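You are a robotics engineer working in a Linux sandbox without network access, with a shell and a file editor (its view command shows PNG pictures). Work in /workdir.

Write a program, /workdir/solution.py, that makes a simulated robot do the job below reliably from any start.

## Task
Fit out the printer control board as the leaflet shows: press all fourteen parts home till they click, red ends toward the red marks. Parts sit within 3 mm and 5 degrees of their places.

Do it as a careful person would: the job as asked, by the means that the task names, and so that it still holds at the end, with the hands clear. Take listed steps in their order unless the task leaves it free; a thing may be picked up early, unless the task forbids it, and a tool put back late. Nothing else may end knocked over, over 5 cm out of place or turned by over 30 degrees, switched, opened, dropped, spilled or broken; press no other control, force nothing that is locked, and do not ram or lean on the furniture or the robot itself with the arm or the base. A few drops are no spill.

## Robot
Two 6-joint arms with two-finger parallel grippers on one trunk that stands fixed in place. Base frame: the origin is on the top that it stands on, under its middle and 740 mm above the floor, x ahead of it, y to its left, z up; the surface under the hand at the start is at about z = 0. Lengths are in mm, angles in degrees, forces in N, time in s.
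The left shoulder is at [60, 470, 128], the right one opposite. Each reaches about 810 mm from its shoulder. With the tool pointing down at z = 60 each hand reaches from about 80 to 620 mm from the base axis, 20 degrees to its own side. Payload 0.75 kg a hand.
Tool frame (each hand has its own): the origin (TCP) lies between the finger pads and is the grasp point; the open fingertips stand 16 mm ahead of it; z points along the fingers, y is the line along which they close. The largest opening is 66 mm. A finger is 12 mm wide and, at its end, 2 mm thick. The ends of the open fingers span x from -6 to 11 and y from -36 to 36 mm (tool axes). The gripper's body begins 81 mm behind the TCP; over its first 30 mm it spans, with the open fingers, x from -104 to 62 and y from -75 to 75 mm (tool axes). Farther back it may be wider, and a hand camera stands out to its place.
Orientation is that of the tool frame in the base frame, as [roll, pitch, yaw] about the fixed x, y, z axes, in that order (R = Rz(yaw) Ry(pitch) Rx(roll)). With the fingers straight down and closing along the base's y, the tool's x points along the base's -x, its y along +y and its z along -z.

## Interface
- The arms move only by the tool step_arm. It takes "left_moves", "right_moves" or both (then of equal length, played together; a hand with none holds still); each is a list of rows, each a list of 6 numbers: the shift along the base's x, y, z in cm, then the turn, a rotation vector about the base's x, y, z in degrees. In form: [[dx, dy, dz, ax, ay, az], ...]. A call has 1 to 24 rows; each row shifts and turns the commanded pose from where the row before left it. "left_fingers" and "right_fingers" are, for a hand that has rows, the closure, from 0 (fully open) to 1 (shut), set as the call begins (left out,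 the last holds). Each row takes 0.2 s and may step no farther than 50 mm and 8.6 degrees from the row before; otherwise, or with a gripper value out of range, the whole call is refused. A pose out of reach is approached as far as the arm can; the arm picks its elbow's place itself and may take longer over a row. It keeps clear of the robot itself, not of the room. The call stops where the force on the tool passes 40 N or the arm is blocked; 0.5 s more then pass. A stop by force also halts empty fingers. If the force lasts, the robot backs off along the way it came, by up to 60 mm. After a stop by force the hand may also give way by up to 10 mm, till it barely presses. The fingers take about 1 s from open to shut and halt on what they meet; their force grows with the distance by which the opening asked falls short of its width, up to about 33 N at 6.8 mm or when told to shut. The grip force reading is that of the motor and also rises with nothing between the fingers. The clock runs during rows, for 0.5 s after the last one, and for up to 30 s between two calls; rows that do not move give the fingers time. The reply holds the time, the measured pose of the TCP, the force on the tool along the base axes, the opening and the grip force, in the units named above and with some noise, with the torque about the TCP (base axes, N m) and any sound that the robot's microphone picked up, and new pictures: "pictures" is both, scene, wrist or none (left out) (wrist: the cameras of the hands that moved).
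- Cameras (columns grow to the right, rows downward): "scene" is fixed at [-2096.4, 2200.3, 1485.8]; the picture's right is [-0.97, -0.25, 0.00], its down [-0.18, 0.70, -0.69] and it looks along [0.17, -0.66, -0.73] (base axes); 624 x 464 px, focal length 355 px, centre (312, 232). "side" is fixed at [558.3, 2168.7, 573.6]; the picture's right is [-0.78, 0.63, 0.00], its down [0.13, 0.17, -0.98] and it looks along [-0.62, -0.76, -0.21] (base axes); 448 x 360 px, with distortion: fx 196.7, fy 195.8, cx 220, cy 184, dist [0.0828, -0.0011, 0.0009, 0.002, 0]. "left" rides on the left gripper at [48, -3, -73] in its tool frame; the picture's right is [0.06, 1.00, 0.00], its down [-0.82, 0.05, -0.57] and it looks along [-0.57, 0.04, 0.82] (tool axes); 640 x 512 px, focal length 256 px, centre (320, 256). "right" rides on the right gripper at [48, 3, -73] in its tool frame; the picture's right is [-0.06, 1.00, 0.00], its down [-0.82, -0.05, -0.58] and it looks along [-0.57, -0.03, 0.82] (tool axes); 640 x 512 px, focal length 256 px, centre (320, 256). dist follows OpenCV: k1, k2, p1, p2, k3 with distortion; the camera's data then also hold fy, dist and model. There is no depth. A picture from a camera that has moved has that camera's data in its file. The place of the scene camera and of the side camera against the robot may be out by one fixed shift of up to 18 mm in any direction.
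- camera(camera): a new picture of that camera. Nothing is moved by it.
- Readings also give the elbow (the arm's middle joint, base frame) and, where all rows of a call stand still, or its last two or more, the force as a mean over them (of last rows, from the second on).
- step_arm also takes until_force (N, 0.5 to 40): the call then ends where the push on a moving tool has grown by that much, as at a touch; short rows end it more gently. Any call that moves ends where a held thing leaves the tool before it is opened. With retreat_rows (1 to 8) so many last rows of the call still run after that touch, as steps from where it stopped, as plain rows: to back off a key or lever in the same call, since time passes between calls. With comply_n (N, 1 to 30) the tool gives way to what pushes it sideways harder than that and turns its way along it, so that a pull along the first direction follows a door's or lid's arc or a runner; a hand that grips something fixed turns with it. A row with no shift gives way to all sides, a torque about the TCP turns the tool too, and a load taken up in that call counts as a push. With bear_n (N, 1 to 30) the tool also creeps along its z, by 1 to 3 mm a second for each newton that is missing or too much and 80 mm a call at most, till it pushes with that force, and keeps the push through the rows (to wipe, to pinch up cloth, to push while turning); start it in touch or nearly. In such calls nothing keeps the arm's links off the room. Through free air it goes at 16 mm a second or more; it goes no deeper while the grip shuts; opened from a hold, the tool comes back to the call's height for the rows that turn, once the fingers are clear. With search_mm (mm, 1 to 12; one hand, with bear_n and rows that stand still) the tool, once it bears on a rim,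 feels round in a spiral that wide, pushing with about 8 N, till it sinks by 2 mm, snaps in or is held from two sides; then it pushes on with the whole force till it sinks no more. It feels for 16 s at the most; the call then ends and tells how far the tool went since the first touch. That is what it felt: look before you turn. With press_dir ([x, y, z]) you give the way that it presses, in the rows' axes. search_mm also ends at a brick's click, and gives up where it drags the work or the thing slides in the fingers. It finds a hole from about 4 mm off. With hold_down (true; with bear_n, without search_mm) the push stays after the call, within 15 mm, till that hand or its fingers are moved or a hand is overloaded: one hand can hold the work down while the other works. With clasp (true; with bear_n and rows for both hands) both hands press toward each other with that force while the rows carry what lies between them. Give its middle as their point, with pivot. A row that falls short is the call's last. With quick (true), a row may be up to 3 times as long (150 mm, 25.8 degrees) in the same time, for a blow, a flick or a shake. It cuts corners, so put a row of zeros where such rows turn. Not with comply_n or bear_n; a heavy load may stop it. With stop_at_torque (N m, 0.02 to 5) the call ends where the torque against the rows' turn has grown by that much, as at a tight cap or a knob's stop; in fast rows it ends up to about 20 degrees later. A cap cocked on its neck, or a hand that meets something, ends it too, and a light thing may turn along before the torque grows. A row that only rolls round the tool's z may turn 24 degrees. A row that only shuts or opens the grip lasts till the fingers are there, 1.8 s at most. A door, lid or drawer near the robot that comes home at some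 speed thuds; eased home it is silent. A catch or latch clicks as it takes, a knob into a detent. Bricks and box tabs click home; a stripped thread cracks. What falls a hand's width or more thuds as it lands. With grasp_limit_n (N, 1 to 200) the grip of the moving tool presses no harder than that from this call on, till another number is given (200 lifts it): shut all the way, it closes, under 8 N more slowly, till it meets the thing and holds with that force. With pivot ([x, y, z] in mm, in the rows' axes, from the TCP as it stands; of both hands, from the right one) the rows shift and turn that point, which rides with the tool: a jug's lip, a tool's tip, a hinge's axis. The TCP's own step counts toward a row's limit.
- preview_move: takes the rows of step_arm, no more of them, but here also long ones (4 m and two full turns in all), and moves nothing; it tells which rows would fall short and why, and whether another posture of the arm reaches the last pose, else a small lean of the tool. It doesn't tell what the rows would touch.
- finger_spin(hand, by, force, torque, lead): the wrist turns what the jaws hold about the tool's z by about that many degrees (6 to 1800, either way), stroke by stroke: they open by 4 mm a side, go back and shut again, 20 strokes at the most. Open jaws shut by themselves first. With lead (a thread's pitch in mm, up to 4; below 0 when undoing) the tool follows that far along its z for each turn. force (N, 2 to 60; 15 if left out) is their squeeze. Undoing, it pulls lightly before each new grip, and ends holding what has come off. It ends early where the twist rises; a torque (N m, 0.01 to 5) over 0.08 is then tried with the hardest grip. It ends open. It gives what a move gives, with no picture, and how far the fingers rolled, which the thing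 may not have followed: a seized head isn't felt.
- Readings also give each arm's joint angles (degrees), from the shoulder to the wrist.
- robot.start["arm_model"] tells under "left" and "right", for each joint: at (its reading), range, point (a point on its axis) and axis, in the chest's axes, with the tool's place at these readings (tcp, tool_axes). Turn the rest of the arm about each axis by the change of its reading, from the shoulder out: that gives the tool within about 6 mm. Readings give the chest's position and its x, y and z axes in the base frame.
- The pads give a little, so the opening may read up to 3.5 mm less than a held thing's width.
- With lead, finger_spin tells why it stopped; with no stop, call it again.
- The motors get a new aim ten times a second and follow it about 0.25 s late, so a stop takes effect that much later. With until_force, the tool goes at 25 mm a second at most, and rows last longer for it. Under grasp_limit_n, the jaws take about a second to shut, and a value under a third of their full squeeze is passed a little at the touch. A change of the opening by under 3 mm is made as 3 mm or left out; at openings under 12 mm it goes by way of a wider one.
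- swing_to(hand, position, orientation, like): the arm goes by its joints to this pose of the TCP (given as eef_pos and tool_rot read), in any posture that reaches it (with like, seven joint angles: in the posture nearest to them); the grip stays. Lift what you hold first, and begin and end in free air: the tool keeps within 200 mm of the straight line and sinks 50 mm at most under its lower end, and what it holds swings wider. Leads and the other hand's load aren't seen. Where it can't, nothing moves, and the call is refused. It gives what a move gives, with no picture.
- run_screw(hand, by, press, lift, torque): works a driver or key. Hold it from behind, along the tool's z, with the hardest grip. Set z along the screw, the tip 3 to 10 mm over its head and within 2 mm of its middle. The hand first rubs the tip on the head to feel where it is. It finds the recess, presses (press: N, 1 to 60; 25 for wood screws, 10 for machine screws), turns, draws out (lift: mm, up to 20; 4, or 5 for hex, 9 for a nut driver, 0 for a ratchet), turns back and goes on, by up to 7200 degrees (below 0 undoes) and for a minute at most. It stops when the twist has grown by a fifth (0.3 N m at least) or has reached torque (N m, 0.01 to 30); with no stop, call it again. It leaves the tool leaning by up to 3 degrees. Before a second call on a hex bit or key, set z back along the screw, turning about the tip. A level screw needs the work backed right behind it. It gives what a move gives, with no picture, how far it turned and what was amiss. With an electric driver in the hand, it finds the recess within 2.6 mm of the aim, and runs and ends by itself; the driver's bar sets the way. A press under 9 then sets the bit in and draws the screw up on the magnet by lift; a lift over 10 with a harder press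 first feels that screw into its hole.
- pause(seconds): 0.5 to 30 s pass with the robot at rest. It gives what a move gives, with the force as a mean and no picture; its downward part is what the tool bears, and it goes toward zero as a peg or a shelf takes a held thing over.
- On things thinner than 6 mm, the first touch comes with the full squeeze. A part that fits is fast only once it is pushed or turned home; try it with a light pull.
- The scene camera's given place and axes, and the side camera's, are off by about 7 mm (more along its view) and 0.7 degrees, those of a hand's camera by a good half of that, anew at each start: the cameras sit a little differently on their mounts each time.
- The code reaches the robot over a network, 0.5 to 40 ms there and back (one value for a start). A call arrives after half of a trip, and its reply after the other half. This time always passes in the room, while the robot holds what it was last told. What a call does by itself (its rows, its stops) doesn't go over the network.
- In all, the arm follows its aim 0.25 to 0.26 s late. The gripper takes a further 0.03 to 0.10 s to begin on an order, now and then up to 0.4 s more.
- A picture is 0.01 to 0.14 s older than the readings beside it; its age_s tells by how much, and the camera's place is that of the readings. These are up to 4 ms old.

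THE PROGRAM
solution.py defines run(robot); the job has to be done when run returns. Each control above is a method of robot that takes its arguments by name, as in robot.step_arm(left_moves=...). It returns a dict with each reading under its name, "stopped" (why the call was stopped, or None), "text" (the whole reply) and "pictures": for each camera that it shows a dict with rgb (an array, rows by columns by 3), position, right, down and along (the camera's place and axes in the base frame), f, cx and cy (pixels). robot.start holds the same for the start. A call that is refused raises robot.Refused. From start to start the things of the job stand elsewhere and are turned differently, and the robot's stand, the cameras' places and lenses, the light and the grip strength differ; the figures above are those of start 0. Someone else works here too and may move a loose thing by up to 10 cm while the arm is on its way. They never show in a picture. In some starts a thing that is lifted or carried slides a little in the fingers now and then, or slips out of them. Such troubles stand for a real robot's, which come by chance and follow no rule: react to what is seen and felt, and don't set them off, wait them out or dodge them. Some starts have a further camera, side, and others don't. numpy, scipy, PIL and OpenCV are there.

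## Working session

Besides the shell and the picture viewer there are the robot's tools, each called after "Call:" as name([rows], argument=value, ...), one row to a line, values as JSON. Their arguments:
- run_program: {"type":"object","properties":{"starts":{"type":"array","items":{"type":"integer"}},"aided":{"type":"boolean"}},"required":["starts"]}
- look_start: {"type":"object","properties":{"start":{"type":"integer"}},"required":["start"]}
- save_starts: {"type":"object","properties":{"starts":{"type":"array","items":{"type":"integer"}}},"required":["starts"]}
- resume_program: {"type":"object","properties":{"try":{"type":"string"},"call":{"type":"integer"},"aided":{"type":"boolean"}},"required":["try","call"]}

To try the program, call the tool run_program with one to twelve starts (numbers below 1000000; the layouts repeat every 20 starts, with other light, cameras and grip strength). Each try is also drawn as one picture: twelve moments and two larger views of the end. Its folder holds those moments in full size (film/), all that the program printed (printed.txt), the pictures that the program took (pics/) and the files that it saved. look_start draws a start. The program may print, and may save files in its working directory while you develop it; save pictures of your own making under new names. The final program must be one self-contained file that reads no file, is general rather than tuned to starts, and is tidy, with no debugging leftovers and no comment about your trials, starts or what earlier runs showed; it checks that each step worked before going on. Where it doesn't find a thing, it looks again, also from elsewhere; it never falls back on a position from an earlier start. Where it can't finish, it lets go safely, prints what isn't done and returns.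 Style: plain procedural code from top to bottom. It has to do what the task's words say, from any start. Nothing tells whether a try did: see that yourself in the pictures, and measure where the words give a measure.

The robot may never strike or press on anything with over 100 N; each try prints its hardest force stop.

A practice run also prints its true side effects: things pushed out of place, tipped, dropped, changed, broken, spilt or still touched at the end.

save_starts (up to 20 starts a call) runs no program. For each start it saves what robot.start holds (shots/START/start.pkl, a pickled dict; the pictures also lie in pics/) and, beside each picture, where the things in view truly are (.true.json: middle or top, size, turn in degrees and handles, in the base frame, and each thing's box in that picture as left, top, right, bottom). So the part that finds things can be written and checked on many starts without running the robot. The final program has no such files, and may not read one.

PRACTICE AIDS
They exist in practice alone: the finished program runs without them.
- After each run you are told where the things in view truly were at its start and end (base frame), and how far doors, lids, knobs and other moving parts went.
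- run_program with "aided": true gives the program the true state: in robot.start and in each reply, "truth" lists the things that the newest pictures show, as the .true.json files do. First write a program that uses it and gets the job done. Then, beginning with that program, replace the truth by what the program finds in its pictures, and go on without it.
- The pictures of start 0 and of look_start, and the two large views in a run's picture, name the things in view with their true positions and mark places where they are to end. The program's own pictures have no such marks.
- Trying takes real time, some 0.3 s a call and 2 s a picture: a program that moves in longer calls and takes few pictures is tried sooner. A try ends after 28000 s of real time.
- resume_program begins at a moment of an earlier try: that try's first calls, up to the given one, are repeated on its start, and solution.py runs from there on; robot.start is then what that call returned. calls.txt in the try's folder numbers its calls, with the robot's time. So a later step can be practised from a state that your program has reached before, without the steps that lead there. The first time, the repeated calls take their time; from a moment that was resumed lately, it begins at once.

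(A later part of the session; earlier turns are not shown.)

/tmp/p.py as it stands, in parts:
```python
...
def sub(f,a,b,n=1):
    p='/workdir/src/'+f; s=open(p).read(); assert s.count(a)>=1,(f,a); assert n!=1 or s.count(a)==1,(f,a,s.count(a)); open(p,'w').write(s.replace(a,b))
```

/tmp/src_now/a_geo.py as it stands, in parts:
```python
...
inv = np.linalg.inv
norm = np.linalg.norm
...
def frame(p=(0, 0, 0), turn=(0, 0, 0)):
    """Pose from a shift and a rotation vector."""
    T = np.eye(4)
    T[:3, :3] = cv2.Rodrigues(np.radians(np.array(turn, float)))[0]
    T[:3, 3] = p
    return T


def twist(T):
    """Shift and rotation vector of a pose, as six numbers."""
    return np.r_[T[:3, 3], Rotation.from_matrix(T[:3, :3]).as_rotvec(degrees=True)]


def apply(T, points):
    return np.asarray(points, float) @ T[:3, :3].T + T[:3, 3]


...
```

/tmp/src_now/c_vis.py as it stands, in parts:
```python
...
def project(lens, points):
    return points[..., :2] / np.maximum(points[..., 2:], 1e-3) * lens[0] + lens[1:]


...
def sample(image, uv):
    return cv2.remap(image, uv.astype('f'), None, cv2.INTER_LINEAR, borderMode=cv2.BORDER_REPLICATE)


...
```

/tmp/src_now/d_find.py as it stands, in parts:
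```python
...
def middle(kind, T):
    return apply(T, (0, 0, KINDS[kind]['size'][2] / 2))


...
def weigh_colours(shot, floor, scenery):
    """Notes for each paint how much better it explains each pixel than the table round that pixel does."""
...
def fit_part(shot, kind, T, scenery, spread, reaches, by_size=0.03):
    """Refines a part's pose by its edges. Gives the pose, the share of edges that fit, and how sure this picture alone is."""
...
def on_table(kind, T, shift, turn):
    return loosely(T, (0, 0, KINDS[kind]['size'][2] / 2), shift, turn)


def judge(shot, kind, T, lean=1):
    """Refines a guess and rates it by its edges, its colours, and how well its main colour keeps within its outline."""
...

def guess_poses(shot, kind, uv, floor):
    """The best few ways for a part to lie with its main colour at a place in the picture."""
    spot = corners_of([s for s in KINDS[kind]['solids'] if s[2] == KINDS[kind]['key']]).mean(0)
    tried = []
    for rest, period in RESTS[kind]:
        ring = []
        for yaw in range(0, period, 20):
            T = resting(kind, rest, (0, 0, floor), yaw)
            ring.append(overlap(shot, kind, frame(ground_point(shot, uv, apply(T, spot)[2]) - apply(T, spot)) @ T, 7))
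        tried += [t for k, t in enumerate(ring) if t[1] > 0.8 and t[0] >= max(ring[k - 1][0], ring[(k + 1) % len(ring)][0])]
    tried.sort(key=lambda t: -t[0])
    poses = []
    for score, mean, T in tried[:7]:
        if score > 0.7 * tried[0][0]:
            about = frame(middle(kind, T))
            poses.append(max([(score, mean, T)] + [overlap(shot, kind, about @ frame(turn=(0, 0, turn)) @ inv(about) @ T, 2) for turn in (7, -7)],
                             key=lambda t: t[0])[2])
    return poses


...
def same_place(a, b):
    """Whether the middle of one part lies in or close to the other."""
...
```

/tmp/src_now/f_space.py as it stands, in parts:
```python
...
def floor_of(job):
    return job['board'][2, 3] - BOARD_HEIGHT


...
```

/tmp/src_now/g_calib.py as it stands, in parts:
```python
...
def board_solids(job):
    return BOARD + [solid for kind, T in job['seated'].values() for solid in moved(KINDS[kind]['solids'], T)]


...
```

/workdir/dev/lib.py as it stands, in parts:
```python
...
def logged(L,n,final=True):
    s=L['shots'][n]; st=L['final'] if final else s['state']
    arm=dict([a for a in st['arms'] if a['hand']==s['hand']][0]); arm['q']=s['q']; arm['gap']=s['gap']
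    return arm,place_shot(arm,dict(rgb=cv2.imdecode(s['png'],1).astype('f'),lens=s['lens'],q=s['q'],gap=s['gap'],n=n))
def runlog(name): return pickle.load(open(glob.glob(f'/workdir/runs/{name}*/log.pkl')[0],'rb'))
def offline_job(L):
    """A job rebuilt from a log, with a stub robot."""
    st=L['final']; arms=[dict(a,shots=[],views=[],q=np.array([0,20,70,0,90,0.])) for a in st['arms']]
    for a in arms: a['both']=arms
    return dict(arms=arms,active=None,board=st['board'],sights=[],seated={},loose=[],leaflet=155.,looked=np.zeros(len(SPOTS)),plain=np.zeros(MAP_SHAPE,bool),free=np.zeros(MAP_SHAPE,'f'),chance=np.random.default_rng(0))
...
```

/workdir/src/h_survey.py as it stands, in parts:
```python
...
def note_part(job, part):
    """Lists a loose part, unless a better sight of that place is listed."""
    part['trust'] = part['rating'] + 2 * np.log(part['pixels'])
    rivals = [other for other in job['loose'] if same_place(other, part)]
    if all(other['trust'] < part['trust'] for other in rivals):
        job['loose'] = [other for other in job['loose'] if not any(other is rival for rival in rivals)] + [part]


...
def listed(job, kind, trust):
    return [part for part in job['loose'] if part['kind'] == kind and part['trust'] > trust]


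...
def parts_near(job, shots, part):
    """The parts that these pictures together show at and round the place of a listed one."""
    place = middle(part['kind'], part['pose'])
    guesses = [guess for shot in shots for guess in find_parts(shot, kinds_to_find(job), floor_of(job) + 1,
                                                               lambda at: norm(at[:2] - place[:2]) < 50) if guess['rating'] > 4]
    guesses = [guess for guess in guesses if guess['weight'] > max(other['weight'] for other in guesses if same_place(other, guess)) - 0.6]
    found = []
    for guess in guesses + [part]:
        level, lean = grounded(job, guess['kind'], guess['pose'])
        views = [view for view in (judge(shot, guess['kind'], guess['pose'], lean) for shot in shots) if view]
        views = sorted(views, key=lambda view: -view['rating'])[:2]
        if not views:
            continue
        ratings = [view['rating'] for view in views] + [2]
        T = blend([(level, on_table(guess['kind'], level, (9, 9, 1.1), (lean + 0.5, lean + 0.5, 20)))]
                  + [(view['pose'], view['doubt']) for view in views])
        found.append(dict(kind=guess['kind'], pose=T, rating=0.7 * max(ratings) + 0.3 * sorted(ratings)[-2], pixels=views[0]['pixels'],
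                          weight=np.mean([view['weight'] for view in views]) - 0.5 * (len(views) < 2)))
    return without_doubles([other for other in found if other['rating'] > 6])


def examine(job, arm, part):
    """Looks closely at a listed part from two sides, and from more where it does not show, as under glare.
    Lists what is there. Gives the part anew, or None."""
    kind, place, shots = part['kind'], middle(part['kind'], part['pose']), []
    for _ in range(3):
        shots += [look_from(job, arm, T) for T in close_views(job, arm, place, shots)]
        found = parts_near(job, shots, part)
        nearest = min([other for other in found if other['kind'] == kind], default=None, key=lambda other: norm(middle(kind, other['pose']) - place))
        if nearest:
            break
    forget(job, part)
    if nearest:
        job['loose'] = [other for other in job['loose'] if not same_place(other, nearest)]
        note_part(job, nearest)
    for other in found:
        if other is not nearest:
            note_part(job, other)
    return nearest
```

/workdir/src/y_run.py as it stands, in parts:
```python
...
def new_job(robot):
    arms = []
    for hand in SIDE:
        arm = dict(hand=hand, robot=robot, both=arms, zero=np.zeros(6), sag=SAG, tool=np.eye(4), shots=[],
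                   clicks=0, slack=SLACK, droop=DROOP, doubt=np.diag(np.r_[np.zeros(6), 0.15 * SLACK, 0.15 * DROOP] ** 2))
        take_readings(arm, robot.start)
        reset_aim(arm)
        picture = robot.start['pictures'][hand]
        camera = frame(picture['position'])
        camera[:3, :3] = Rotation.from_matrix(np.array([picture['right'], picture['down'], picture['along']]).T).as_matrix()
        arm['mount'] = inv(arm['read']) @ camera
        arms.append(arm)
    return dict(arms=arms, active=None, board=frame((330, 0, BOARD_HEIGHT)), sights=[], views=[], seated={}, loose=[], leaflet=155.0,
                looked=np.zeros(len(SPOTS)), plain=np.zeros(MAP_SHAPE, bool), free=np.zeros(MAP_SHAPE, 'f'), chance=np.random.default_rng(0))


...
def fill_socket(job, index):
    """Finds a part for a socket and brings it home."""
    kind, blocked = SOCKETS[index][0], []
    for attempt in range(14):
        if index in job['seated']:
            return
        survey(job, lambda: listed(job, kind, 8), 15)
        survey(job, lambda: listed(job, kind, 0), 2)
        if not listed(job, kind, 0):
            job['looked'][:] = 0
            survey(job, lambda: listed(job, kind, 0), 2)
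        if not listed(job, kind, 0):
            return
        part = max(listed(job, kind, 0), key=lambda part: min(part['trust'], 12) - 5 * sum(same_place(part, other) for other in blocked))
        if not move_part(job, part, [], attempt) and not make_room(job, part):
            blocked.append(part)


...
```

View /tmp/a.png

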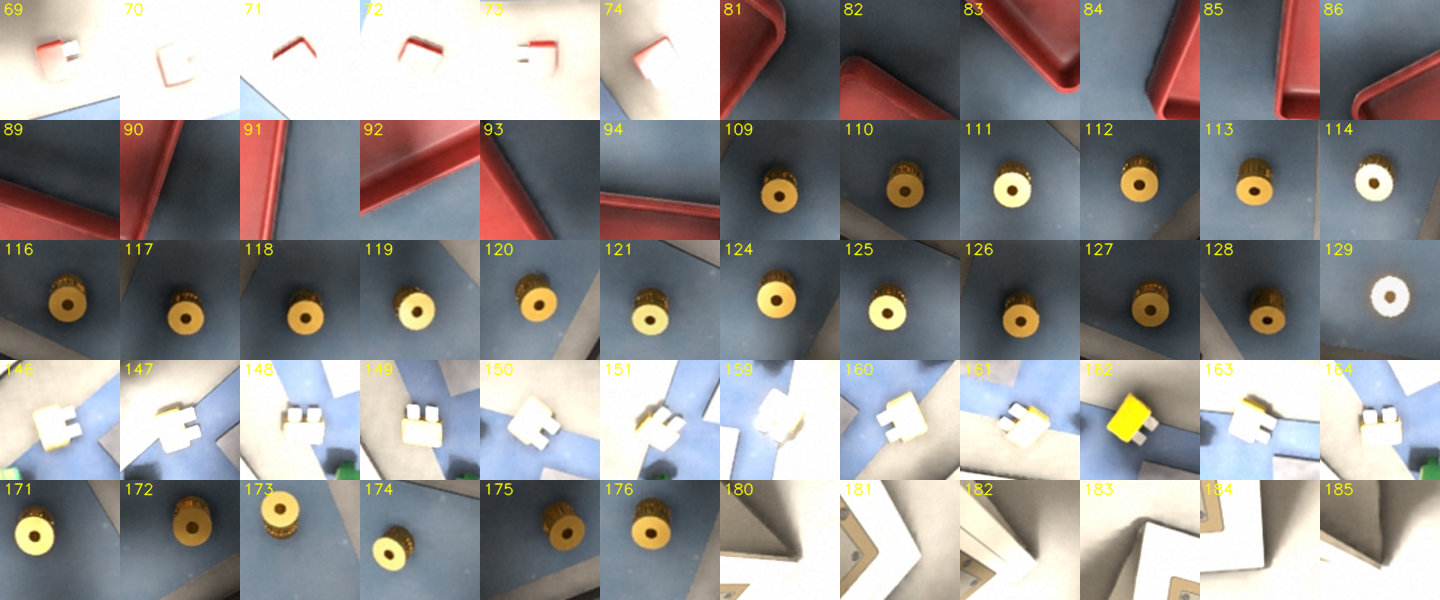

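```bash
cd /workdir && cat > dev/t_wash.py <<'E'
from lib import *
L=runlog('031_start161'); job=offline_job(L)
for kind,ns,src in (('yellow fuse',list(range(143,152))+list(range(159,165))+list(range(198,204)),203),('red fuse',list(range(69,75))+[98,99],99)):
    part=L['shots'][src]['found']; out=[]
    for n in ns:
        arm,shot=logged(L,n,False); job['seated']=L['shots'][n]['state']['seated']
        shot=weigh_colours(shot,floor_of(job)+1,[(board_solids(job),inv(shot['pose'])@job['board'])]); T=part['pose']
        v=judge(shot,kind,T,3); T2,e,_=fit_part(shot,kind,T,[],on_table(kind,T,(3,3,1),(3,3,10)),(4,3,2)); r=shot['pose'][:3,3]-middle(kind,T)
        out.append(f"{n}:{arm['hand'][0]} el{np.degrees(np.arcsin(r[2]/norm(r))):.0f} r{v['rating'] if v else 0:.1f} e{e:.2f} d{norm(middle(kind,T2)-middle(kind,T)):.0f}")
    print(kind,*out,sep=' | ')
# views that listed it
for kind,p in (('yellow fuse',(486,-99,4)),('red fuse',(159,57,4))):
    last=None; out=[]
    for n,s in enumerate(L['shots'][1:]):
        c=[x for x in s['state']['loose'] if x['kind']==kind and norm(middle(kind,x['pose'])-p)<15]; t=c and round(c[0]['trust'],1)
        if t and t!=last:
            q=L['shots'][n]; r=q['pose'][:3,3]-p; out.append(f"{n}:{q['hand'][0]} t{t} el{np.degrees(np.arcsin(r[2]/norm(r))):.0f} d{norm(r):.0f}")
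        last=t
    print(kind,out)
E
./py dev/t_wash.py
```

```text
yellow fuse | 143:r el51 r12.2 e0.83 d0 | 144:r el51 r0.0 e0.54 d0 | 145:r el54 r8.0 e0.69 d2 | 146:r el66 r0.0 e0.39 d3 | 147:r el73 r0.0 e0.25 d0 | 148:r el51 r0.0 e0.41 d1 | 149:r el57 r0.0 e0.57 d1 | 150:r el78 r0.0 e0.24 d1 | 151:r el51 r0.0 e0.39 d0 | 159:r el65 r0.0 e0.23 d2 | 160:r el74 r0.0 e0.47 d0 | 161:r el51 r0.0 e0.41 d1 | 162:r el74 r7.0 e0.89 d2 | 163:r el56 r0.0 e0.38 d1 | 164:r el51 r0.0 e0.40 d1 | 198:r el65 r0.0 e0.21 d1 | 199:r el75 r0.0 e0.50 d0 | 200:r el51 r0.0 e0.39 d1 | 201:r el74 r6.9 e0.88 d2 | 202:r el73 r8.1 e0.49 d1 | 203:r el52 r8.1 e0.60 d1
red fuse | 69:r el63 r0.0 e0.55 d1 | 70:r el78 r0.0 e0.66 d1 | 71:r el52 r0.0 e0.71 d1 | 72:r el53 r0.0 e0.65 d1 | 73:r el52 r0.0 e0.63 d2 | 74:r el74 r0.0 e0.59 d2 | 98:r el73 r8.6 e0.63 d1 | 99:r el67 r0.0 e0.65 d1Traceback (most recent call last):
  File "/workdir/dev/t_wash.py", line 16, in <module>
    if t and t!=last:
             ^^^^^^^
ValueError: The truth value of an empty array is ambiguous. Use `array.size > 0` to check that an array is not empty.
```

```bash
cd /workdir && python3 - <<'E'
import sys; sys.path.insert(0,'/tmp')
from p import sub
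sub('d_find.py', '''def guess_poses(''', '''def judge_under_glare(shot, kind, T, lean):
    """Refines and rates a known part by its edges alone, where glare has turned it white."""
    T, edges, doubt = fit_part(shot, kind, T, shot['scenery'], on_table(kind, T, (3, 3, 1), (lean, lean, 10)), (4, 3, 2))
    centre = apply(inv(shot['pose']), middle(kind, T))
    if edges < 0.35 or sample(shot['rgb'], project(shot['lens'], centre)[None, None]).min() < 200:
        return None
    return dict(kind=kind, pose=T, doubt=doubt, rating=4 + 5.6 * edges, weight=1.3 * edges, pixels=shot['lens'][0] / centre[2])


def guess_poses(''')
sub('h_survey.py', '''        views = [view for view in (judge(shot, guess['kind'], guess['pose'], lean) for shot in shots) if view]
        views = sorted(views, key=lambda view: -view['rating'])[:2]
''', '''        views = [judge(shot, guess['kind'], guess['pose'], lean) for shot in shots]
        if guess is part and part['trust'] > 9 and len(shots) > 2:
            views = [view or judge_under_glare(shot, part['kind'], part['pose'], lean) for view, shot in zip(views, shots)]
        views = sorted(filter(None, views), key=lambda view: -view['rating'])[:2]
''')
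sub('h_survey.py', '''        note_part(job, nearest)
    for other''', '''        note_part(job, nearest)
        nearest['trust'] = max(nearest['trust'], min(part['trust'], 10))
    else:
        job['dismissed'].append(part)
    for other''')
sub('h_survey.py', '''    """Lists a loose part, unless a better sight of that place is listed."""
    part['trust'] = part['rating'] + 2 * np.log(part['pixels'])
''', '''    """Lists a loose part, unless a better sight of that place is listed, or it is a poor sight of what close looks did not confirm."""
    part['trust'] = part['rating'] + 2 * np.log(part['pixels'])
    if part['trust'] < 8 and any(other['kind'] == part['kind'] and other['trust'] < 8 and same_place(other, part) for other in job['dismissed']):
        return
''')
sub('y_run.py', "loose=[], leaflet=155.0,\n                looked", "loose=[], dismissed=[],\n                leaflet=155.0, looked")
sub('y_run.py', "range(14)", "range(18)")
E
sed -n 17,19p src/y_run.py; cat > dev/t_wash2.py <<'E'
from lib import *
L=runlog('031_start161'); job=offline_job(L); job['leaflet']=L['final']['leaflet']
def shots_of(ns):
    out=[]
    for n in ns:
        arm,shot=logged(L,n,False); job['seated']=L['shots'][n]['state']['seated']
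        out.append(weigh_colours(shot,floor_of(job)+1,[(board_solids(job),inv(shot['pose'])@job['board'])]))
    return out
for kind,a in (('red fuse',69),('yellow fuse',146),('yellow fuse',159),('yellow fuse',198),('terminal',265)):
    p=apply(np.eye(4),{'red fuse':(159,57,4),'yellow fuse':(486,-99,4),'terminal':(477,-58,13)}[kind])
    part=min([x for x in L['shots'][a]['state']['loose'] if x['kind']==kind],key=lambda x:norm(middle(kind,x['pose'])-p)); part['trust']=max(part['trust'],10)
    S=shots_of(range(a,a+6))
    for k in (4,6): print(kind,a,k,[(f['kind'],middle(f['kind'],f['pose']).round(1),round(twist(f['pose']@inv(part['pose']))[5]),round(f['rating'],1)) for f in parts_near(job,S[:k],part) if f['kind']==kind])
    for d in ((25,0,0),(0,25,0),(-20,-20,0),(8,6,0)):
        r=[f for f in parts_near(job,S,dict(part,pose=frame(d)@part['pose'])) if f['kind']==kind and norm(middle(kind,f['pose'])[:2]-p[:2])>6]
        if r: print('   false',d,[(middle(kind,f['pose']).round(),round(f['rating'],1)) for f in r])
E
./py dev/t_wash2.py
```

```text
    return dict(arms=arms, active=None, board=frame((330, 0, BOARD_HEIGHT)), sights=[], views=[], seated={}, loose=[], dismissed=[],
                leaflet=155.0, looked=np.zeros(len(SPOTS)), plain=np.zeros(MAP_SHAPE, bool), free=np.zeros(MAP_SHAPE, 'f'), chance=np.random.default_rng(0))

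red fuse 69 4 [('red fuse', array([160.8,  56.4,   3.5]), -2, 7.9)]
red fuse 69 6 [('red fuse', array([160.8,  56.4,   3.5]), -2, 7.9)]
yellow fuse 146 4 [('yellow fuse', array([487.6, -96. ,   4.2]), -2, 6.7)]
yellow fuse 146 6 [('yellow fuse', array([487.6, -96. ,   4.2]), -2, 6.7)]
yellow fuse 159 4 [('yellow fuse', array([486.1, -98.5,   5.5]), 2, 6.3)]
yellow fuse 159 6 [('yellow fuse', array([486.6, -98.5,   6.2]), 1, 6.4)]
yellow fuse 198 4 [('yellow fuse', array([486.5, -97.8,   4.8]), 1, 6.5)]
yellow fuse 198 6 [('yellow fuse', array([486.6, -97.3,   6.5]), 2, np.float64(8.0))]
terminal 265 4 []
terminal 265 6 []
```

```bash
cd /workdir && cat mk && wc -l src/*.py && cat src/y_run.py
```

```text
#!/bin/bash
# mk [extra dev files...] : builds solution.py
cd /workdir; cat src/[a-y]_*.py "$@" > solution.py; python3 -m py_compile solution.py && wc -l solution.py
   74 src/a_geo.py
   94 src/b_models.py
  192 src/c_vis.py
  189 src/d_find.py
  216 src/e_arm.py
  159 src/f_space.py
  168 src/g_calib.py
  169 src/h_survey.py
  130 src/i_plan.py
  220 src/j_hand.py
  119 src/y_run.py
 1730 total


# The job.

def new_job(robot):
    arms = []
    for hand in SIDE:
        arm = dict(hand=hand, robot=robot, both=arms, zero=np.zeros(6), sag=SAG, tool=np.eye(4), shots=[],
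                   clicks=0, slack=SLACK, droop=DROOP, doubt=np.diag(np.r_[np.zeros(6), 0.15 * SLACK, 0.15 * DROOP] ** 2))
        take_readings(arm, robot.start)
        reset_aim(arm)
        picture = robot.start['pictures'][hand]
        camera = frame(picture['position'])
        camera[:3, :3] = Rotation.from_matrix(np.array([picture['right'], picture['down'], picture['along']]).T).as_matrix()
        arm['mount'] = inv(arm['read']) @ camera
        arms.append(arm)
    return dict(arms=arms, active=None, board=frame((330, 0, BOARD_HEIGHT)), sights=[], views=[], seated={}, loose=[], dismissed=[],
                leaflet=155.0, looked=np.zeros(len(SPOTS)), plain=np.zeros(MAP_SHAPE, bool), free=np.zeros(MAP_SHAPE, 'f'), chance=np.random.default_rng(0))


def move_part(job, part, clear_of, attempt):
    """Looks at a listed part again, takes it up, and presses it home or sets it down. Tells whether it had a way to do so."""
    place, option = middle(part['kind'], part['pose']), plan(job, part, clear_of, 0)
    part = examine(job, option['arm'] if option else job['arms'][int(place[1] < 0)], part)
    if not part:
        job['looked'][norm(SPOTS - place, axis=1) < 120] = 0
        return True
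    option = plan(job, part, clear_of, max(attempt - 1, 0))
    if not option:
        return False
    held = pick(job, part, option, attempt > 3)
    if held and 'home' in option and press_home(job, option['arm'], held, option['home'], attempt):
        job['seated'][option['index']] = part['kind'], option['home']
        job['loose'] = [other for other in job['loose'] if other['kind'] in kinds_to_find(job)]
    elif held:
        set_down(job, option['arm'], held, option.get('place', part['pose']))
    return True


def make_room(job, part):
    """Moves one of the parts next to this one to a free place."""
    place = middle(part['kind'], part['pose'])

    def distance(other):
        return norm(middle(other['kind'], other['pose']) - place)

    for other in sorted(job['loose'], key=distance):
        if not same_place(other, part) and distance(other) < 110 and plan(job, other, [place], 0):
            return move_part(job, other, [place], 0)
    return False


def fill_socket(job, index):
    """Finds a part for a socket and brings it home."""
    kind, blocked = SOCKETS[index][0], []
    for attempt in range(18):
        if index in job['seated']:
            return
        survey(job, lambda: listed(job, kind, 8), 15)
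        survey(job, lambda: listed(job, kind, 0), 2)
        if not listed(job, kind, 0):
            job['looked'][:] = 0
            survey(job, lambda: listed(job, kind, 0), 2)
        if not listed(job, kind, 0):
            return
        part = max(listed(job, kind, 0), key=lambda part: min(part['trust'], 12) - 5 * sum(same_place(part, other) for other in blocked))
        if not move_part(job, part, [], attempt) and not make_room(job, part):
            blocked.append(part)


def fit_out(job):
    for arm in job['arms']:
        take_turn(job, arm)
        if not measure_arm(job, arm):
            print('The board was not found.')
            return
    measure_leaflet(job)
    for arm in job['arms']:
        job['views'] += survey_views(job, arm)
    survey(job, lambda: False, 60)
    for _ in range(2):
        for index in open_sockets(job):
            fill_socket(job, index)


def shows_in_socket(shot, board, kind, home):
    """Whether the picture is more like the board with this part in it than like the bare board."""
    C, solids = inv(shot['pose']) @ board, moved(KINDS[kind]['solids'], home)
    window = u0, v0, u1, v1 = window_of(shot, solids, C, 3)
    if in_sight(shot, apply(board, corners_of(solids))) < 0.6:
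        return False
    likeness = []
    for body in (BOARD + solids, BOARD):
        _, face, _, paints, shades = render([(body, C)], shot['lens'], window, 1, shot['up'])
        drawn = cv2.GaussianBlur((PAINTS[paints] * shades)[face], (0, 0), 1)
        likeness.append(np.corrcoef(np.log(drawn + 25).ravel(), np.log(shot['rgb'][v0:v1, u0:u1] + 25).ravel())[0, 1])
    return likeness[0] > likeness[1]


def check_board(job):
    """Looks down on the board from up to three places. Gives the parts that clicked but do not show in their sockets."""
    on_board = (abs(apply(inv(job['board']), SPOTS)[:, :2]) < (62, 106)).all(1)
    unseen = list(job['seated'].values())
    for view in sorted(job['views'], key=lambda view: -on_board[view['spots']].sum() - view['pose'][2, 3] / 20)[:3]:
        shot = look_from(job, view['arm'], view['pose'])
        board = board_from_here(job, shot, [])
        unseen = [(kind, home) for kind, home in unseen if not shows_in_socket(shot, board, kind, home)]
        if not unseen:
            break
    return [kind for kind, _ in unseen]


def run(robot):
    job = new_job(robot)
    fit_out(job)
    missing = [SOCKETS[index][0] for index in open_sockets(job)] + check_board(job)
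    arm = job['active']
    travel(job, arm, drawn_in(arm, raised(true_pose(arm), 70)))
    print('Not fitted: ' + ', '.join(missing) if missing else 'All fourteen parts clicked home and show in their sockets.')
```

```bash
cd /workdir && cat src/h_survey.py && cat dev/z_log.py && ./mk dev/z_log.py
```

```text
# Surveying the table.

SPOTS = np.array([(x, y, 8) for x in range(30, 571, 15) for y in range(-450, 421, 15)], float)


def measure_leaflet(job):
    """Finds the leaflet's foot, where the table's shade gives way to white paper."""
    ahead, across = np.meshgrid(np.arange(145.0, 215), np.arange(-110, 111, 4.0), indexing='ij')
    places = apply(job['board'], np.stack([ahead, across, np.full(ahead.shape, -BOARD_HEIGHT)], -1))
    feet = []
    for arm in job['arms']:
        for shot in arm['shots']:
            shot = place_shot(arm, shot)
            shown = [in_sight(shot, column) == 1 for column in places.transpose(1, 0, 2)]
            if sum(shown) > 12:
                profile = np.median(sample(shot['rgb'], project(shot['lens'], apply(inv(shot['pose']), places[:, shown])) - 0.5).min(2), axis=1)
                feet.append(ahead[np.argmax(profile[4:] - profile[:-4]), 0] - 4)
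    if len(feet) > 2:
        job['leaflet'] = np.median(feet)


def spots_in_view(arm, camera):
    """Which spots of the table a camera pose shows well."""
    uv = project(arm['lens'], apply(inv(camera), SPOTS))
    u, v = np.clip(uv, 0, np.array(arm['clear'].shape[::-1]) - 1).astype(int).T
    return arm['clear'][v, u] & (norm(SPOTS - camera[:3, 3], axis=1) < min(350, 1.35 * camera[2, 3]))


def survey_views(job, arm):
    shot = [shot for shot in arm['shots'] if shot['gap'] > 60][-1]
    arm.update(lens=shot['lens'], clear=~grow(np.pad(shot['hidden'], 1, constant_values=True), 16)[1:-1, 1:-1])
    boxes = obstacles(job)
    views = [viewing(arm, np.array([x, y, 0]), 250, yaw, tilt, slant=7) for x in range(70, 561, 70) for y in range(-385, 386, 70)
             for yaw, tilt in ((0, 0), (0, -15), (90, 0), (-90, 0), (180, 12), (-50 * SIDE[arm['hand']], -15))]
    return [dict(arm=arm, pose=T, spots=spots_in_view(arm, T @ arm['mount']), uses=0) for T in views if usable_view(job, arm, boxes, T, 90)]


def on_the_table(job, places):
    """Whether a loose part can be at these places."""
    x, y, _ = np.moveaxis(apply(inv(job['board']), places), -1, 0)
    return ((abs(x) > 62) | (abs(y) > 106)) & (x < job['leaflet'] + 35) & (norm(places[..., :2], axis=-1) > 50) & (places[..., 0] > 0)


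def look_from(job, arm, T):
    """Takes a picture of the table with open fingers, and notes where the table is plain."""
    take_turn(job, arm)
    travel(job, arm, T, picture=True, **{arm['hand'] + '_fingers': 0.0})
    shot = take_shot(arm)
    C = inv(shot['pose'])
    tone = cv2.GaussianBlur(np.log(shot['rgb'] + 25), (0, 0), 1.5)
    busy = norm(np.dstack([cv2.Sobel(tone, -1, 1, 0), cv2.Sobel(tone, -1, 0, 1)]), axis=2) / 8 > 0.05
    places = np.dstack([MAP_PLACES, np.full(MAP_SHAPE, floor_of(job))])
    u, v = np.moveaxis(np.clip(project(shot['lens'], apply(C, places)), 0, np.array(busy.shape[::-1]) - 1).astype(int), -1, 0)
    shown = arm['clear'][v, u] & (norm(places - shot['pose'][:3, 3], axis=2) < 1.5 * shot['pose'][2, 3])
    job['plain'][shown] = ~grow(busy, 1)[v, u][shown]
    job['free'] = cv2.distanceTransform(job['plain'].astype('u1'), cv2.DIST_L2, 3) * CELL
    return weigh_colours(shot, floor_of(job) + 1, [(board_solids(job), C @ job['board'])])


def note_part(job, part):
    """Lists a loose part, unless a better sight of that place is listed, or it is a poor sight of what close looks did not confirm."""
    part['trust'] = part['rating'] + 2 * np.log(part['pixels'])
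    if part['trust'] < 8 and any(other['kind'] == part['kind'] and other['trust'] < 8 and same_place(other, part) for other in job['dismissed']):
        return
    rivals = [other for other in job['loose'] if same_place(other, part)]
    if all(other['trust'] < part['trust'] for other in rivals):
        job['loose'] = [other for other in job['loose'] if not any(other is rival for rival in rivals)] + [part]


def open_sockets(job):
    return [index for index in range(len(SOCKETS)) if index not in job['seated']]


def kinds_to_find(job):
    return sorted({SOCKETS[index][0] for index in open_sockets(job)})


def survey(job, enough, least):
    """Looks at what has been seen least, from fresh places, till enough parts are listed or a view would show less than so many new spots."""
    while not enough():
        worth = 0.15 ** job['looked'] * on_the_table(job, SPOTS)
        gains = [worth[view['spots']].sum() * 0.5 ** view['uses'] * (1 if view['arm'] is job['active'] else 0.7) for view in job['views']]
        if max(gains) < least:
            return
        view = job['views'][np.argmax(gains)]
        shot = look_from(job, view['arm'], view['pose'])
        job['looked'] += view['spots']
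        view['uses'] += 1
        found = find_parts(shot, kinds_to_find(job), floor_of(job) + 1,
                           lambda place: on_the_table(job, place) and norm(place - shot['pose'][:3, 3]) < 380)
        for part in without_doubles([part for part in found if part['rating'] > 5.5]):
            if part['rating'] > 6.3:
                note_part(job, part)


def listed(job, kind, trust):
    return [part for part in job['loose'] if part['kind'] == kind and part['trust'] > trust]


def forget(job, part):
    job['loose'] = [other for other in job['loose'] if other is not part]


def close_views(job, arm, place, shots):
    """Two views of a place from different sides, and from other sides than these pictures."""
    boxes, views = obstacles(job), []
    offset = job['chance'].uniform(0, 30)
    used = [ray / norm(ray) for shot in shots for ray in [shot['pose'][:3, 3] - place]]
    for distance in (150, 175, 205, 240):
        for yaw in np.arange(0, 360, 30) + offset:
            for tilt, roll in ((-10, 0), (0, 0), (12, 0), (28, 0), (0, 18), (0, -18), (-22, 0), (-12, 18), (-12, -18), (40, 0)):
                T = viewing(arm, place, distance, yaw, tilt, roll, 16)
                if usable_view(job, arm, boxes, T, 55):
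                    ray = ((T @ arm['mount'])[:3, 3] - place) / distance
                    merit = 5 * min(ray[2], 0.88) - distance / 80 + 12 * min([norm(ray - other) for other in used] + [0.6])
                    views.append((T, ray, backward(arm['hand'], T), merit))
        if len(views) > 20 and not shots:
            break
    pairs = [(a[3] + b[3] + 6 * min(norm(a[1] - b[1]), 0.65) - (abs(a[2] - b[2]).max() + 0.3 * abs(a[2] - arm['q']).max()) / 100
              + job['chance'].uniform(0, 0.3), a[0], b[0]) for a in views for b in views]
    return max(pairs, key=lambda pair: pair[0])[1:] if pairs else ()


def parts_near(job, shots, part):
    """The parts that these pictures together show at and round the place of a listed one."""
    place = middle(part['kind'], part['pose'])
    guesses = [guess for shot in shots for guess in find_parts(shot, kinds_to_find(job), floor_of(job) + 1,
                                                               lambda at: norm(at[:2] - place[:2]) < 50) if guess['rating'] > 4]
    guesses = [guess for guess in guesses if guess['weight'] > max(other['weight'] for other in guesses if same_place(other, guess)) - 0.6]
    found = []
    for guess in guesses + [part]:
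        level, lean = grounded(job, guess['kind'], guess['pose'])
        views = [judge(shot, guess['kind'], guess['pose'], lean) for shot in shots]
        if guess is part and part['trust'] > 9 and len(shots) > 2:
            views = [view or judge_under_glare(shot, part['kind'], part['pose'], lean) for view, shot in zip(views, shots)]
        views = sorted(filter(None, views), key=lambda view: -view['rating'])[:2]
        if not views:
            continue
        ratings = [view['rating'] for view in views] + [2]
        T = blend([(level, on_table(guess['kind'], level, (9, 9, 1.1), (lean + 0.5, lean + 0.5, 20)))]
                  + [(view['pose'], view['doubt']) for view in views])
        found.append(dict(kind=guess['kind'], pose=T, rating=0.7 * max(ratings) + 0.3 * sorted(ratings)[-2], pixels=views[0]['pixels'],
                          weight=np.mean([view['weight'] for view in views]) - 0.5 * (len(views) < 2)))
    return without_doubles([other for other in found if other['rating'] > 6])


def examine(job, arm, part):
    """Looks closely at a listed part from two sides, and from more where it does not show, as under glare.
    Lists what is there. Gives the part anew, or None."""
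    kind, place, shots = part['kind'], middle(part['kind'], part['pose']), []
    for _ in range(3):
        shots += [look_from(job, arm, T) for T in close_views(job, arm, place, shots)]
        found = parts_near(job, shots, part)
        nearest = min([other for other in found if other['kind'] == kind], default=None, key=lambda other: norm(middle(kind, other['pose']) - place))
        if nearest:
            break
    forget(job, part)
    if nearest:
        job['loose'] = [other for other in job['loose'] if not same_place(other, nearest)]
        note_part(job, nearest)
        nearest['trust'] = max(nearest['trust'], min(part['trust'], 10))
    else:
        job['dismissed'].append(part)
    for other in found:
        if other is not nearest:
            note_part(job, other)
    return nearest


import pickle, time, sys
np.set_printoptions(suppress=True, precision=1, linewidth=250)
LOG = dict(shots=[], moves=[], notes=[], plays=[]); COUNT = dict(pics=0, calls=0); SUM = []; OUT = open('trace.txt', 'w')
def say(*a): print(f"[{COUNT['calls']}/{len(LOG['shots']) - 1}]", *a, file=OUT, flush=True)
def wrap(name):
    def deco(fn):
        inner = globals()[name]; globals()[name] = lambda *a, **k: fn(inner, *a, **k)
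    return deco
def state_of(job):
    return dict(board=job['board'], leaflet=job['leaflet'], seated=dict(job['seated']), loose=[dict(p) for p in job['loose']], arms=[{k: a[k] for k in ('hand', 'zero', 'sag', 'tool', 'mount')} for a in job['arms']])
def pp(p): return p and f"{p['kind']}{'' if p['pose'][2, 2] > .5 else ' L'} {middle(p['kind'], p['pose'])} t{p['trust']:.1f}"
JOB = []
@wrap('new_job')
def _(inner, robot):
    JOB.append(inner(robot)); step = robot.step_arm
    class R:
        Refused = robot.Refused; start = robot.start
        def step_arm(self, **k):
            COUNT['calls'] += 1; r = step(**k)
            heard = [l for l in r['text'].split('\n') if 'heard' in l]
            LOG['plays'].append(dict(call=COUNT['calls'], args=k, reply={a: b for a, b in r.items() if a not in ('pictures', 'truth')}))
            if r['stopped'] and 'it sank' not in r['stopped'] and 'as much as was asked' not in r['stopped'] or heard and heard != ['heard: snap']: say('   ', heard, (r['stopped'] or '')[:170])
            if r['stopped'] and 'bear_n' not in k and 'until_force' not in k: SUM.append('!' + r['stopped'].split('): ')[-1][:14])
            return r
    for a in JOB[0]['arms']: a['robot'] = R()
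    return JOB[0]
@wrap('take_shot')
def _(inner, arm):
    s = inner(arm); s['n'] = len(LOG['shots'])
    LOG['shots'].append(dict(n=s['n'], call=COUNT['calls'], hand=arm['hand'], q=s['q'], gap=s['gap'], lens=s['lens'], pose=s['pose'], t=arm['reply']['time'], truth=arm['reply'].get('truth'), state=state_of(JOB[0]), png=cv2.imencode('.png', arm['reply']['pictures'][arm['hand']]['rgb'])[1]))
    return s
@wrap('drive')
def _(inner, arm, path, *a, **k):
    q0, t0 = arm['q'], arm['reply']['time']; r = inner(arm, path, *a, **k)
    LOG['moves'].append(dict(hand=arm['hand'], q0=q0, path=np.array(path), q=arm['q'], aim=arm['aim'], t0=t0, t=arm['reply']['time'], F=arm['force'], ok=r, call=COUNT['calls']))
    return r
@wrap('examine')
def _(inner, job, arm, part, *a):
    r = inner(job, arm, part, *a); say('examine', arm['hand'], pp(part), '->', pp(r)); LOG['shots'][-1]['found'] = r and dict(r)
    if not r: SUM.append('gone')
    return r
@wrap('pick')
def _(inner, job, part, o, *a):
    say('pick', o['arm']['hand'], 'w', o['width'], 'gap', o['gap'], 'tilt', round(np.degrees(np.arccos(-(part['pose'] @ o['grip'])[2, 2]))), 'cost', round(o['cost'], 1), middle(part['kind'], o['place']) if 'place' in o else 'home', 'tip', apply(o['grip'], TIP))
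    r = inner(job, part, o, *a)
    if not r: SUM.append('nopick'); say(' NOPICK', [p['reply'][o['arm']['hand'] + '_finger_gap'] for p in LOG['plays'][-4:]])
    elif 'place' in o: SUM.append('stage')
    return r
@wrap('slides_since')
def _(inner, *a):
    r = inner(*a); SLIDE[:] = [r]; return r
SLIDE = []
@wrap('watch_held')
def _(inner, job, arm, held, shot):
    before = dict(held, marks=None); SLIDE[:] = []; inner(job, arm, held, shot); LOG['shots'][-1]['held'] = dict(held, marks=None, before=before['pose'], was=before, first=held is not (HELD or [0])[0])
    d = twist(frame(-TIP) @ held['pose'] @ inv(before['pose']) @ frame(TIP))[[0, 2, 4]]; slid = norm(d[:2]) > 1.8 and SLIDE
    say('  held', f"fit {held['fit']:.2f}", SLIDE and f"match {SLIDE[0][0]['match']:.2f} " + (f"turn {SLIDE[0][1]['turn']} {SLIDE[0][1]['match']:.2f}" if SLIDE[0][1]['turn'] else ''), d, 'SLID' if slid else '', 'TURNED' if held['turned'] else '', 'tip', apply(inv(held['pose']), TIP), 'gap', arm['gap'])
    if slid: SUM.append(f'slid{norm(d[:2]):.0f}')
    if SLIDE and (held['turned'] or not held['fit']): SUM.append('turned' if held['turned'] else 'unfit')
    HELD[:] = [held]
HELD = []; PLACE = []
@wrap('board_from_here')
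def _(inner, job, *a):
    r = inner(job, *a); LOG['shots'][-1]['board'] = r; PLACE[:] = [r]; return r
@wrap('press_home')
def _(inner, job, arm, held, home, *a):
    PRESS[:] = [home]; r = inner(job, arm, held, home, *a); PRESS[:] = []
    if not r: SUM.append('back'); say('  BACK')
    return r
PRESS = []
@wrap('bear_down')
def _(inner, arm, **k):
    off = lambda: twist(inv(PLACE[0] @ PRESS[0]) @ true_pose(arm) @ HELD[0]['pose']) if PRESS else apply(true_pose(arm), TIP)
    before, clicks = off(), arm['clicks']; r = inner(arm, **k)
    say('  press', arm['clicks'] > clicks, k.get('search_mm', 0), before, off(), arm['gap'], arm['force'])
    if arm['clicks'] == clicks: SUM.append('noclick')
    return r
@wrap('press_again')
def _(inner, *a): SUM.append('again'); return inner(*a)
@wrap('set_down')
def _(inner, job, *a):
    n = len(job['loose']); inner(job, *a)
    if len(job['loose']) == n: SUM.append('LOSS'); say('  LOSS')
@wrap('make_room')
def _(inner, *a): SUM.append('ROOM'); say('ROOM'); return inner(*a)
@wrap('fill_socket')
def _(inner, job, index, *a):
    say('====', index, SOCKETS[index][0]); SUM.append(f'|{index}'); r = inner(job, index, *a)
    if index not in job['seated']: SUM.append('FAIL')
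    return r
@wrap('run')
def _(inner, robot):
    t0 = time.process_time()
    try: inner(robot)
    finally:
        LOG['final'] = state_of(JOB[0]); LOG['job'] = {k: v for k, v in JOB[0].items() if k not in ('arms', 'active', 'views')}; pickle.dump(LOG, open('log.pkl', 'wb'))
        print(' '.join(x for i, x in enumerate(SUM) if x[0] != '|' or i + 1 < len(SUM) and SUM[i + 1][0] != '|')); print('cpu', round(time.process_time() - t0), 'pics', len(LOG['shots']), 'seated', len(JOB[0]['seated']))
@wrap('straighten')
def _(inner, arm, held, place):
    off = lambda: twist(inv(place) @ true_pose(arm) @ held['pose'])
    before, n = off(), COUNT['calls']; inner(arm, held, place)
    if COUNT['calls'] > n: say('  straight', held['kind'], before, off(), arm['force']); SUM.append('straight')
1834 solution.py
```

Call:
run_program(starts=[161,181,187], aided=true)

```text
start 161: the program ran to its end; ended at 1564 s after 464 calls; force stops 0; side effects: none; picture: runs/032_start161/film.png
truly, at the start (base frame, mm): stepper driver middle [486.0, 97.0, 12.0], turned 148.0 degrees; stepper driver middle [451.0, -3.0, 14.0], turned -177.0 degrees; plug-in relay middle [383.0, 254.0, 17.0], turned 38.0 degrees; yellow fuse middle [483.0, -96.0, 5.0], turned 157.0 degrees; plug-in relay middle [293.0, 221.0, 17.0], turned -44.0 degrees; terminal block middle [505.0, 46.0, 9.0], turned -163.0 degrees; terminal block middle [472.0, -55.0, 14.0], turned 60.0 degrees; terminal block middle [282.0, -204.0, 12.0], turned 80.0 degrees; processor module middle [162.0, -59.0, 7.0], turned 112.0 degrees; display module middle [243.0, 58.0, 10.0], turned 13.0 degrees; menu knob middle [181.0, 176.0, 9.0], turned -50.0 degrees; scrap tray middle [350.0, 383.0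, 13.0], turned -90.0 degrees; leaflet middle [616.0, 66.0, 133.0], turned -89.0 degrees
truly, at the end (base frame, mm): stepper driver middle [379.0, 123.0, 34.0], turned -90.0 degrees; stepper driver middle [379.0, 85.0, 34.0], turned -90.0 degrees; stepper driver middle [379.0, 47.0, 34.0], turned -90.0 degrees; stepper driver middle [379.0, 9.0, 34.0], turned -90.0 degrees; red fuse middle [341.0, 127.0, 31.0], turned 90.0 degrees; plug-in relay middle [335.0, 90.0, 37.0], turned 90.0 degrees; yellow fuse middle [307.0, 128.0, 31.0], turned 90.0 degrees; plug-in relay middle [303.0, 90.0, 37.0], turned 90.0 degrees; terminal block middle [385.0, -36.0, 33.0], turned -91.0 degrees; terminal block middle [347.0, -36.0, 33.0], turned 90.0 degrees; terminal block middle [309.0, -36.0, 33.0], turned 90.0 degrees; processor module middle [343.0, 22.0, 28.0], turned -90.0 degrees; display module middle [303.0, 39.0, 29.0], turned -90.0 degrees; menu knob middle [303.0, -4.0, 37.0], turned -51.0 degrees; leaflet middle [616.0, 66.0, 133.0], turned -89.0 degrees; scrap tray middle [350.0, 383.0, 13.0], turned -90.0 degrees
All fourteen parts clicked home and show in their sockets.
|0 stage |4 noclick |6 stage straight |7 unfit stage unfit stage straight |9 slid2 |11 stage unfit back nopick unfit back unfit |12 nopick
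cpu 240 pics 161 seated 14

start 181: the program ran to its end; ended at 1185 s after 360 calls; force stops 0; side effects: none; picture: runs/032_start181/film.png
truly, at the start (base frame, mm): stepper driver middle [486.0, 97.0, 12.0], turned 148.0 degrees; stepper driver middle [451.0, -3.0, 14.0], turned -177.0 degrees; plug-in relay middle [383.0, 254.0, 17.0], turned 38.0 degrees; yellow fuse middle [483.0, -96.0, 5.0], turned 157.0 degrees; plug-in relay middle [293.0, 221.0, 17.0], turned -44.0 degrees; terminal block middle [505.0, 46.0, 9.0], turned -163.0 degrees; terminal block middle [472.0, -55.0, 14.0], turned 60.0 degrees; terminal block middle [282.0, -204.0, 12.0], turned 80.0 degrees; display module middle [243.0, 58.0, 10.0], turned 13.0 degrees; scrap tray middle [350.0, 383.0, 13.0], turned -90.0 degrees; leaflet middle [616.0, 66.0, 133.0], turned -89.0 degrees; new gear middle [215.0, 453.0, 9.0], turned -90.0 degrees
truly, at the end (base frame, mm): stepper driver middle [379.0, 123.0, 34.0], turned -90.0 degrees; stepper driver middle [379.0, 9.0, 34.0], turned -90.0 degrees; stepper driver middle [379.0, 47.0, 34.0], turned -90.0 degrees; stepper driver middle [379.0, 85.0, 34.0], turned -90.0 degrees; red fuse middle [341.0, 127.0, 31.0], turned 90.0 degrees; plug-in relay middle [335.0, 90.0, 37.0], turned 90.0 degrees; yellow fuse middle [307.0, 127.0, 31.0], turned -91.0 degrees; plug-in relay middle [303.0, 90.0, 37.0], turned 90.0 degrees; terminal block middle [385.0, -36.0, 33.0], turned -90.0 degrees; terminal block middle [347.0, -36.0, 33.0], turned 90.0 degrees; terminal block middle [309.0, -36.0, 33.0], turned 90.0 degrees; processor module middle [343.0, 22.0, 29.0], turned -90.0 degrees; display module middle [303.0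, 39.0, 30.0], turned -90.0 degrees; menu knob middle [303.0, -4.0, 37.0], turned -55.0 degrees; scrap tray middle [350.0, 383.0, 13.0], turned -90.0 degrees; leaflet middle [616.0, 66.0, 133.0], turned -89.0 degrees
All fourteen parts clicked home and show in their sockets.
|0 stage |6 stage straight |7 stage |8 unfit |9 noclick straight |11 stage noclick
cpu 183 pics 120 seated 14

start 187: the program ran to its end; ended at 1142 s after 341 calls; force stops 0; side effects: none; picture: runs/032_start187/film.png
truly, at the start (base frame, mm): stepper driver middle [330.0, 320.0, 14.0], turned -46.0 degrees; stepper driver middle [255.0, 205.0, 14.0], turned -168.0 degrees; stepper driver middle [181.0, 95.0, 13.0], turned -59.0 degrees; stepper driver middle [472.0, 262.0, 14.0], turned 5.0 degrees; red fuse middle [266.0, -150.0, 4.0], turned -108.0 degrees; plug-in relay middle [437.0, 191.0, 17.0], turned 36.0 degrees; yellow fuse middle [356.0, -146.0, 4.0], turned 53.0 degrees; plug-in relay middle [343.0, 224.0, 17.0], turned 79.0 degrees; terminal block middle [468.0, 99.0, 14.0], turned -142.0 degrees; terminal block middle [403.0, 249.0, 14.0], turned 111.0 degrees; terminal block middle [106.0, 97.0, 12.0], turned 26.0 degrees; processor module middle [163.0, 200.0, 7.0], turned 56.0 degrees; display module middle [468.0, 25.0, 10.0], turned -65.0 degrees; menu knob middle [147.0, -132.0, 8.0], turned -81.0 degrees; scrap tray middle [350.0, 433.0, 13.0], turned -90.0 degrees; leaflet middle [616.0, 112.0, 133.0], turned -90.0 degrees
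truly, at the end (base frame, mm): stepper driver middle [379.0, 59.0, 34.0], turned -90.0 degrees; stepper driver middle [379.0, 173.0, 34.0], turned -90.0 degrees; stepper driver middle [379.0, 97.0, 34.0], turned -90.0 degrees; stepper driver middle [379.0, 135.0, 34.0], turned -90.0 degrees; red fuse middle [341.0, 177.0, 31.0], turned 89.0 degrees; plug-in relay middle [335.0, 140.0, 37.0], turned 90.0 degrees; yellow fuse middle [307.0, 178.0, 31.0], turned 91.0 degrees; plug-in relay middle [303.0, 140.0, 37.0], turned 90.0 degrees; terminal block middle [347.0, 14.0, 33.0], turned -90.0 degrees; terminal block middle [385.0, 14.0, 33.0], turned 90.0 degrees; terminal block middle [309.0, 14.0, 33.0], turned 90.0 degrees; processor module middle [343.0, 71.0, 29.0], turned -90.0 degrees; display module middle [303.0, 90.0, 29.0], turned -90.0 degrees; menu knob middle [303.0, 46.0, 37.0], turned -74.0 degrees; leaflet middle [616.0, 112.0, 133.0], turned -90.0 degrees; scrap tray middle [350.0, 433.0, 13.0], turned -90.0 degrees
All fourteen parts clicked home and show in their sockets.
|6 straight |7 stage noclick noclick back
cpu 169 pics 116 seated 14
```

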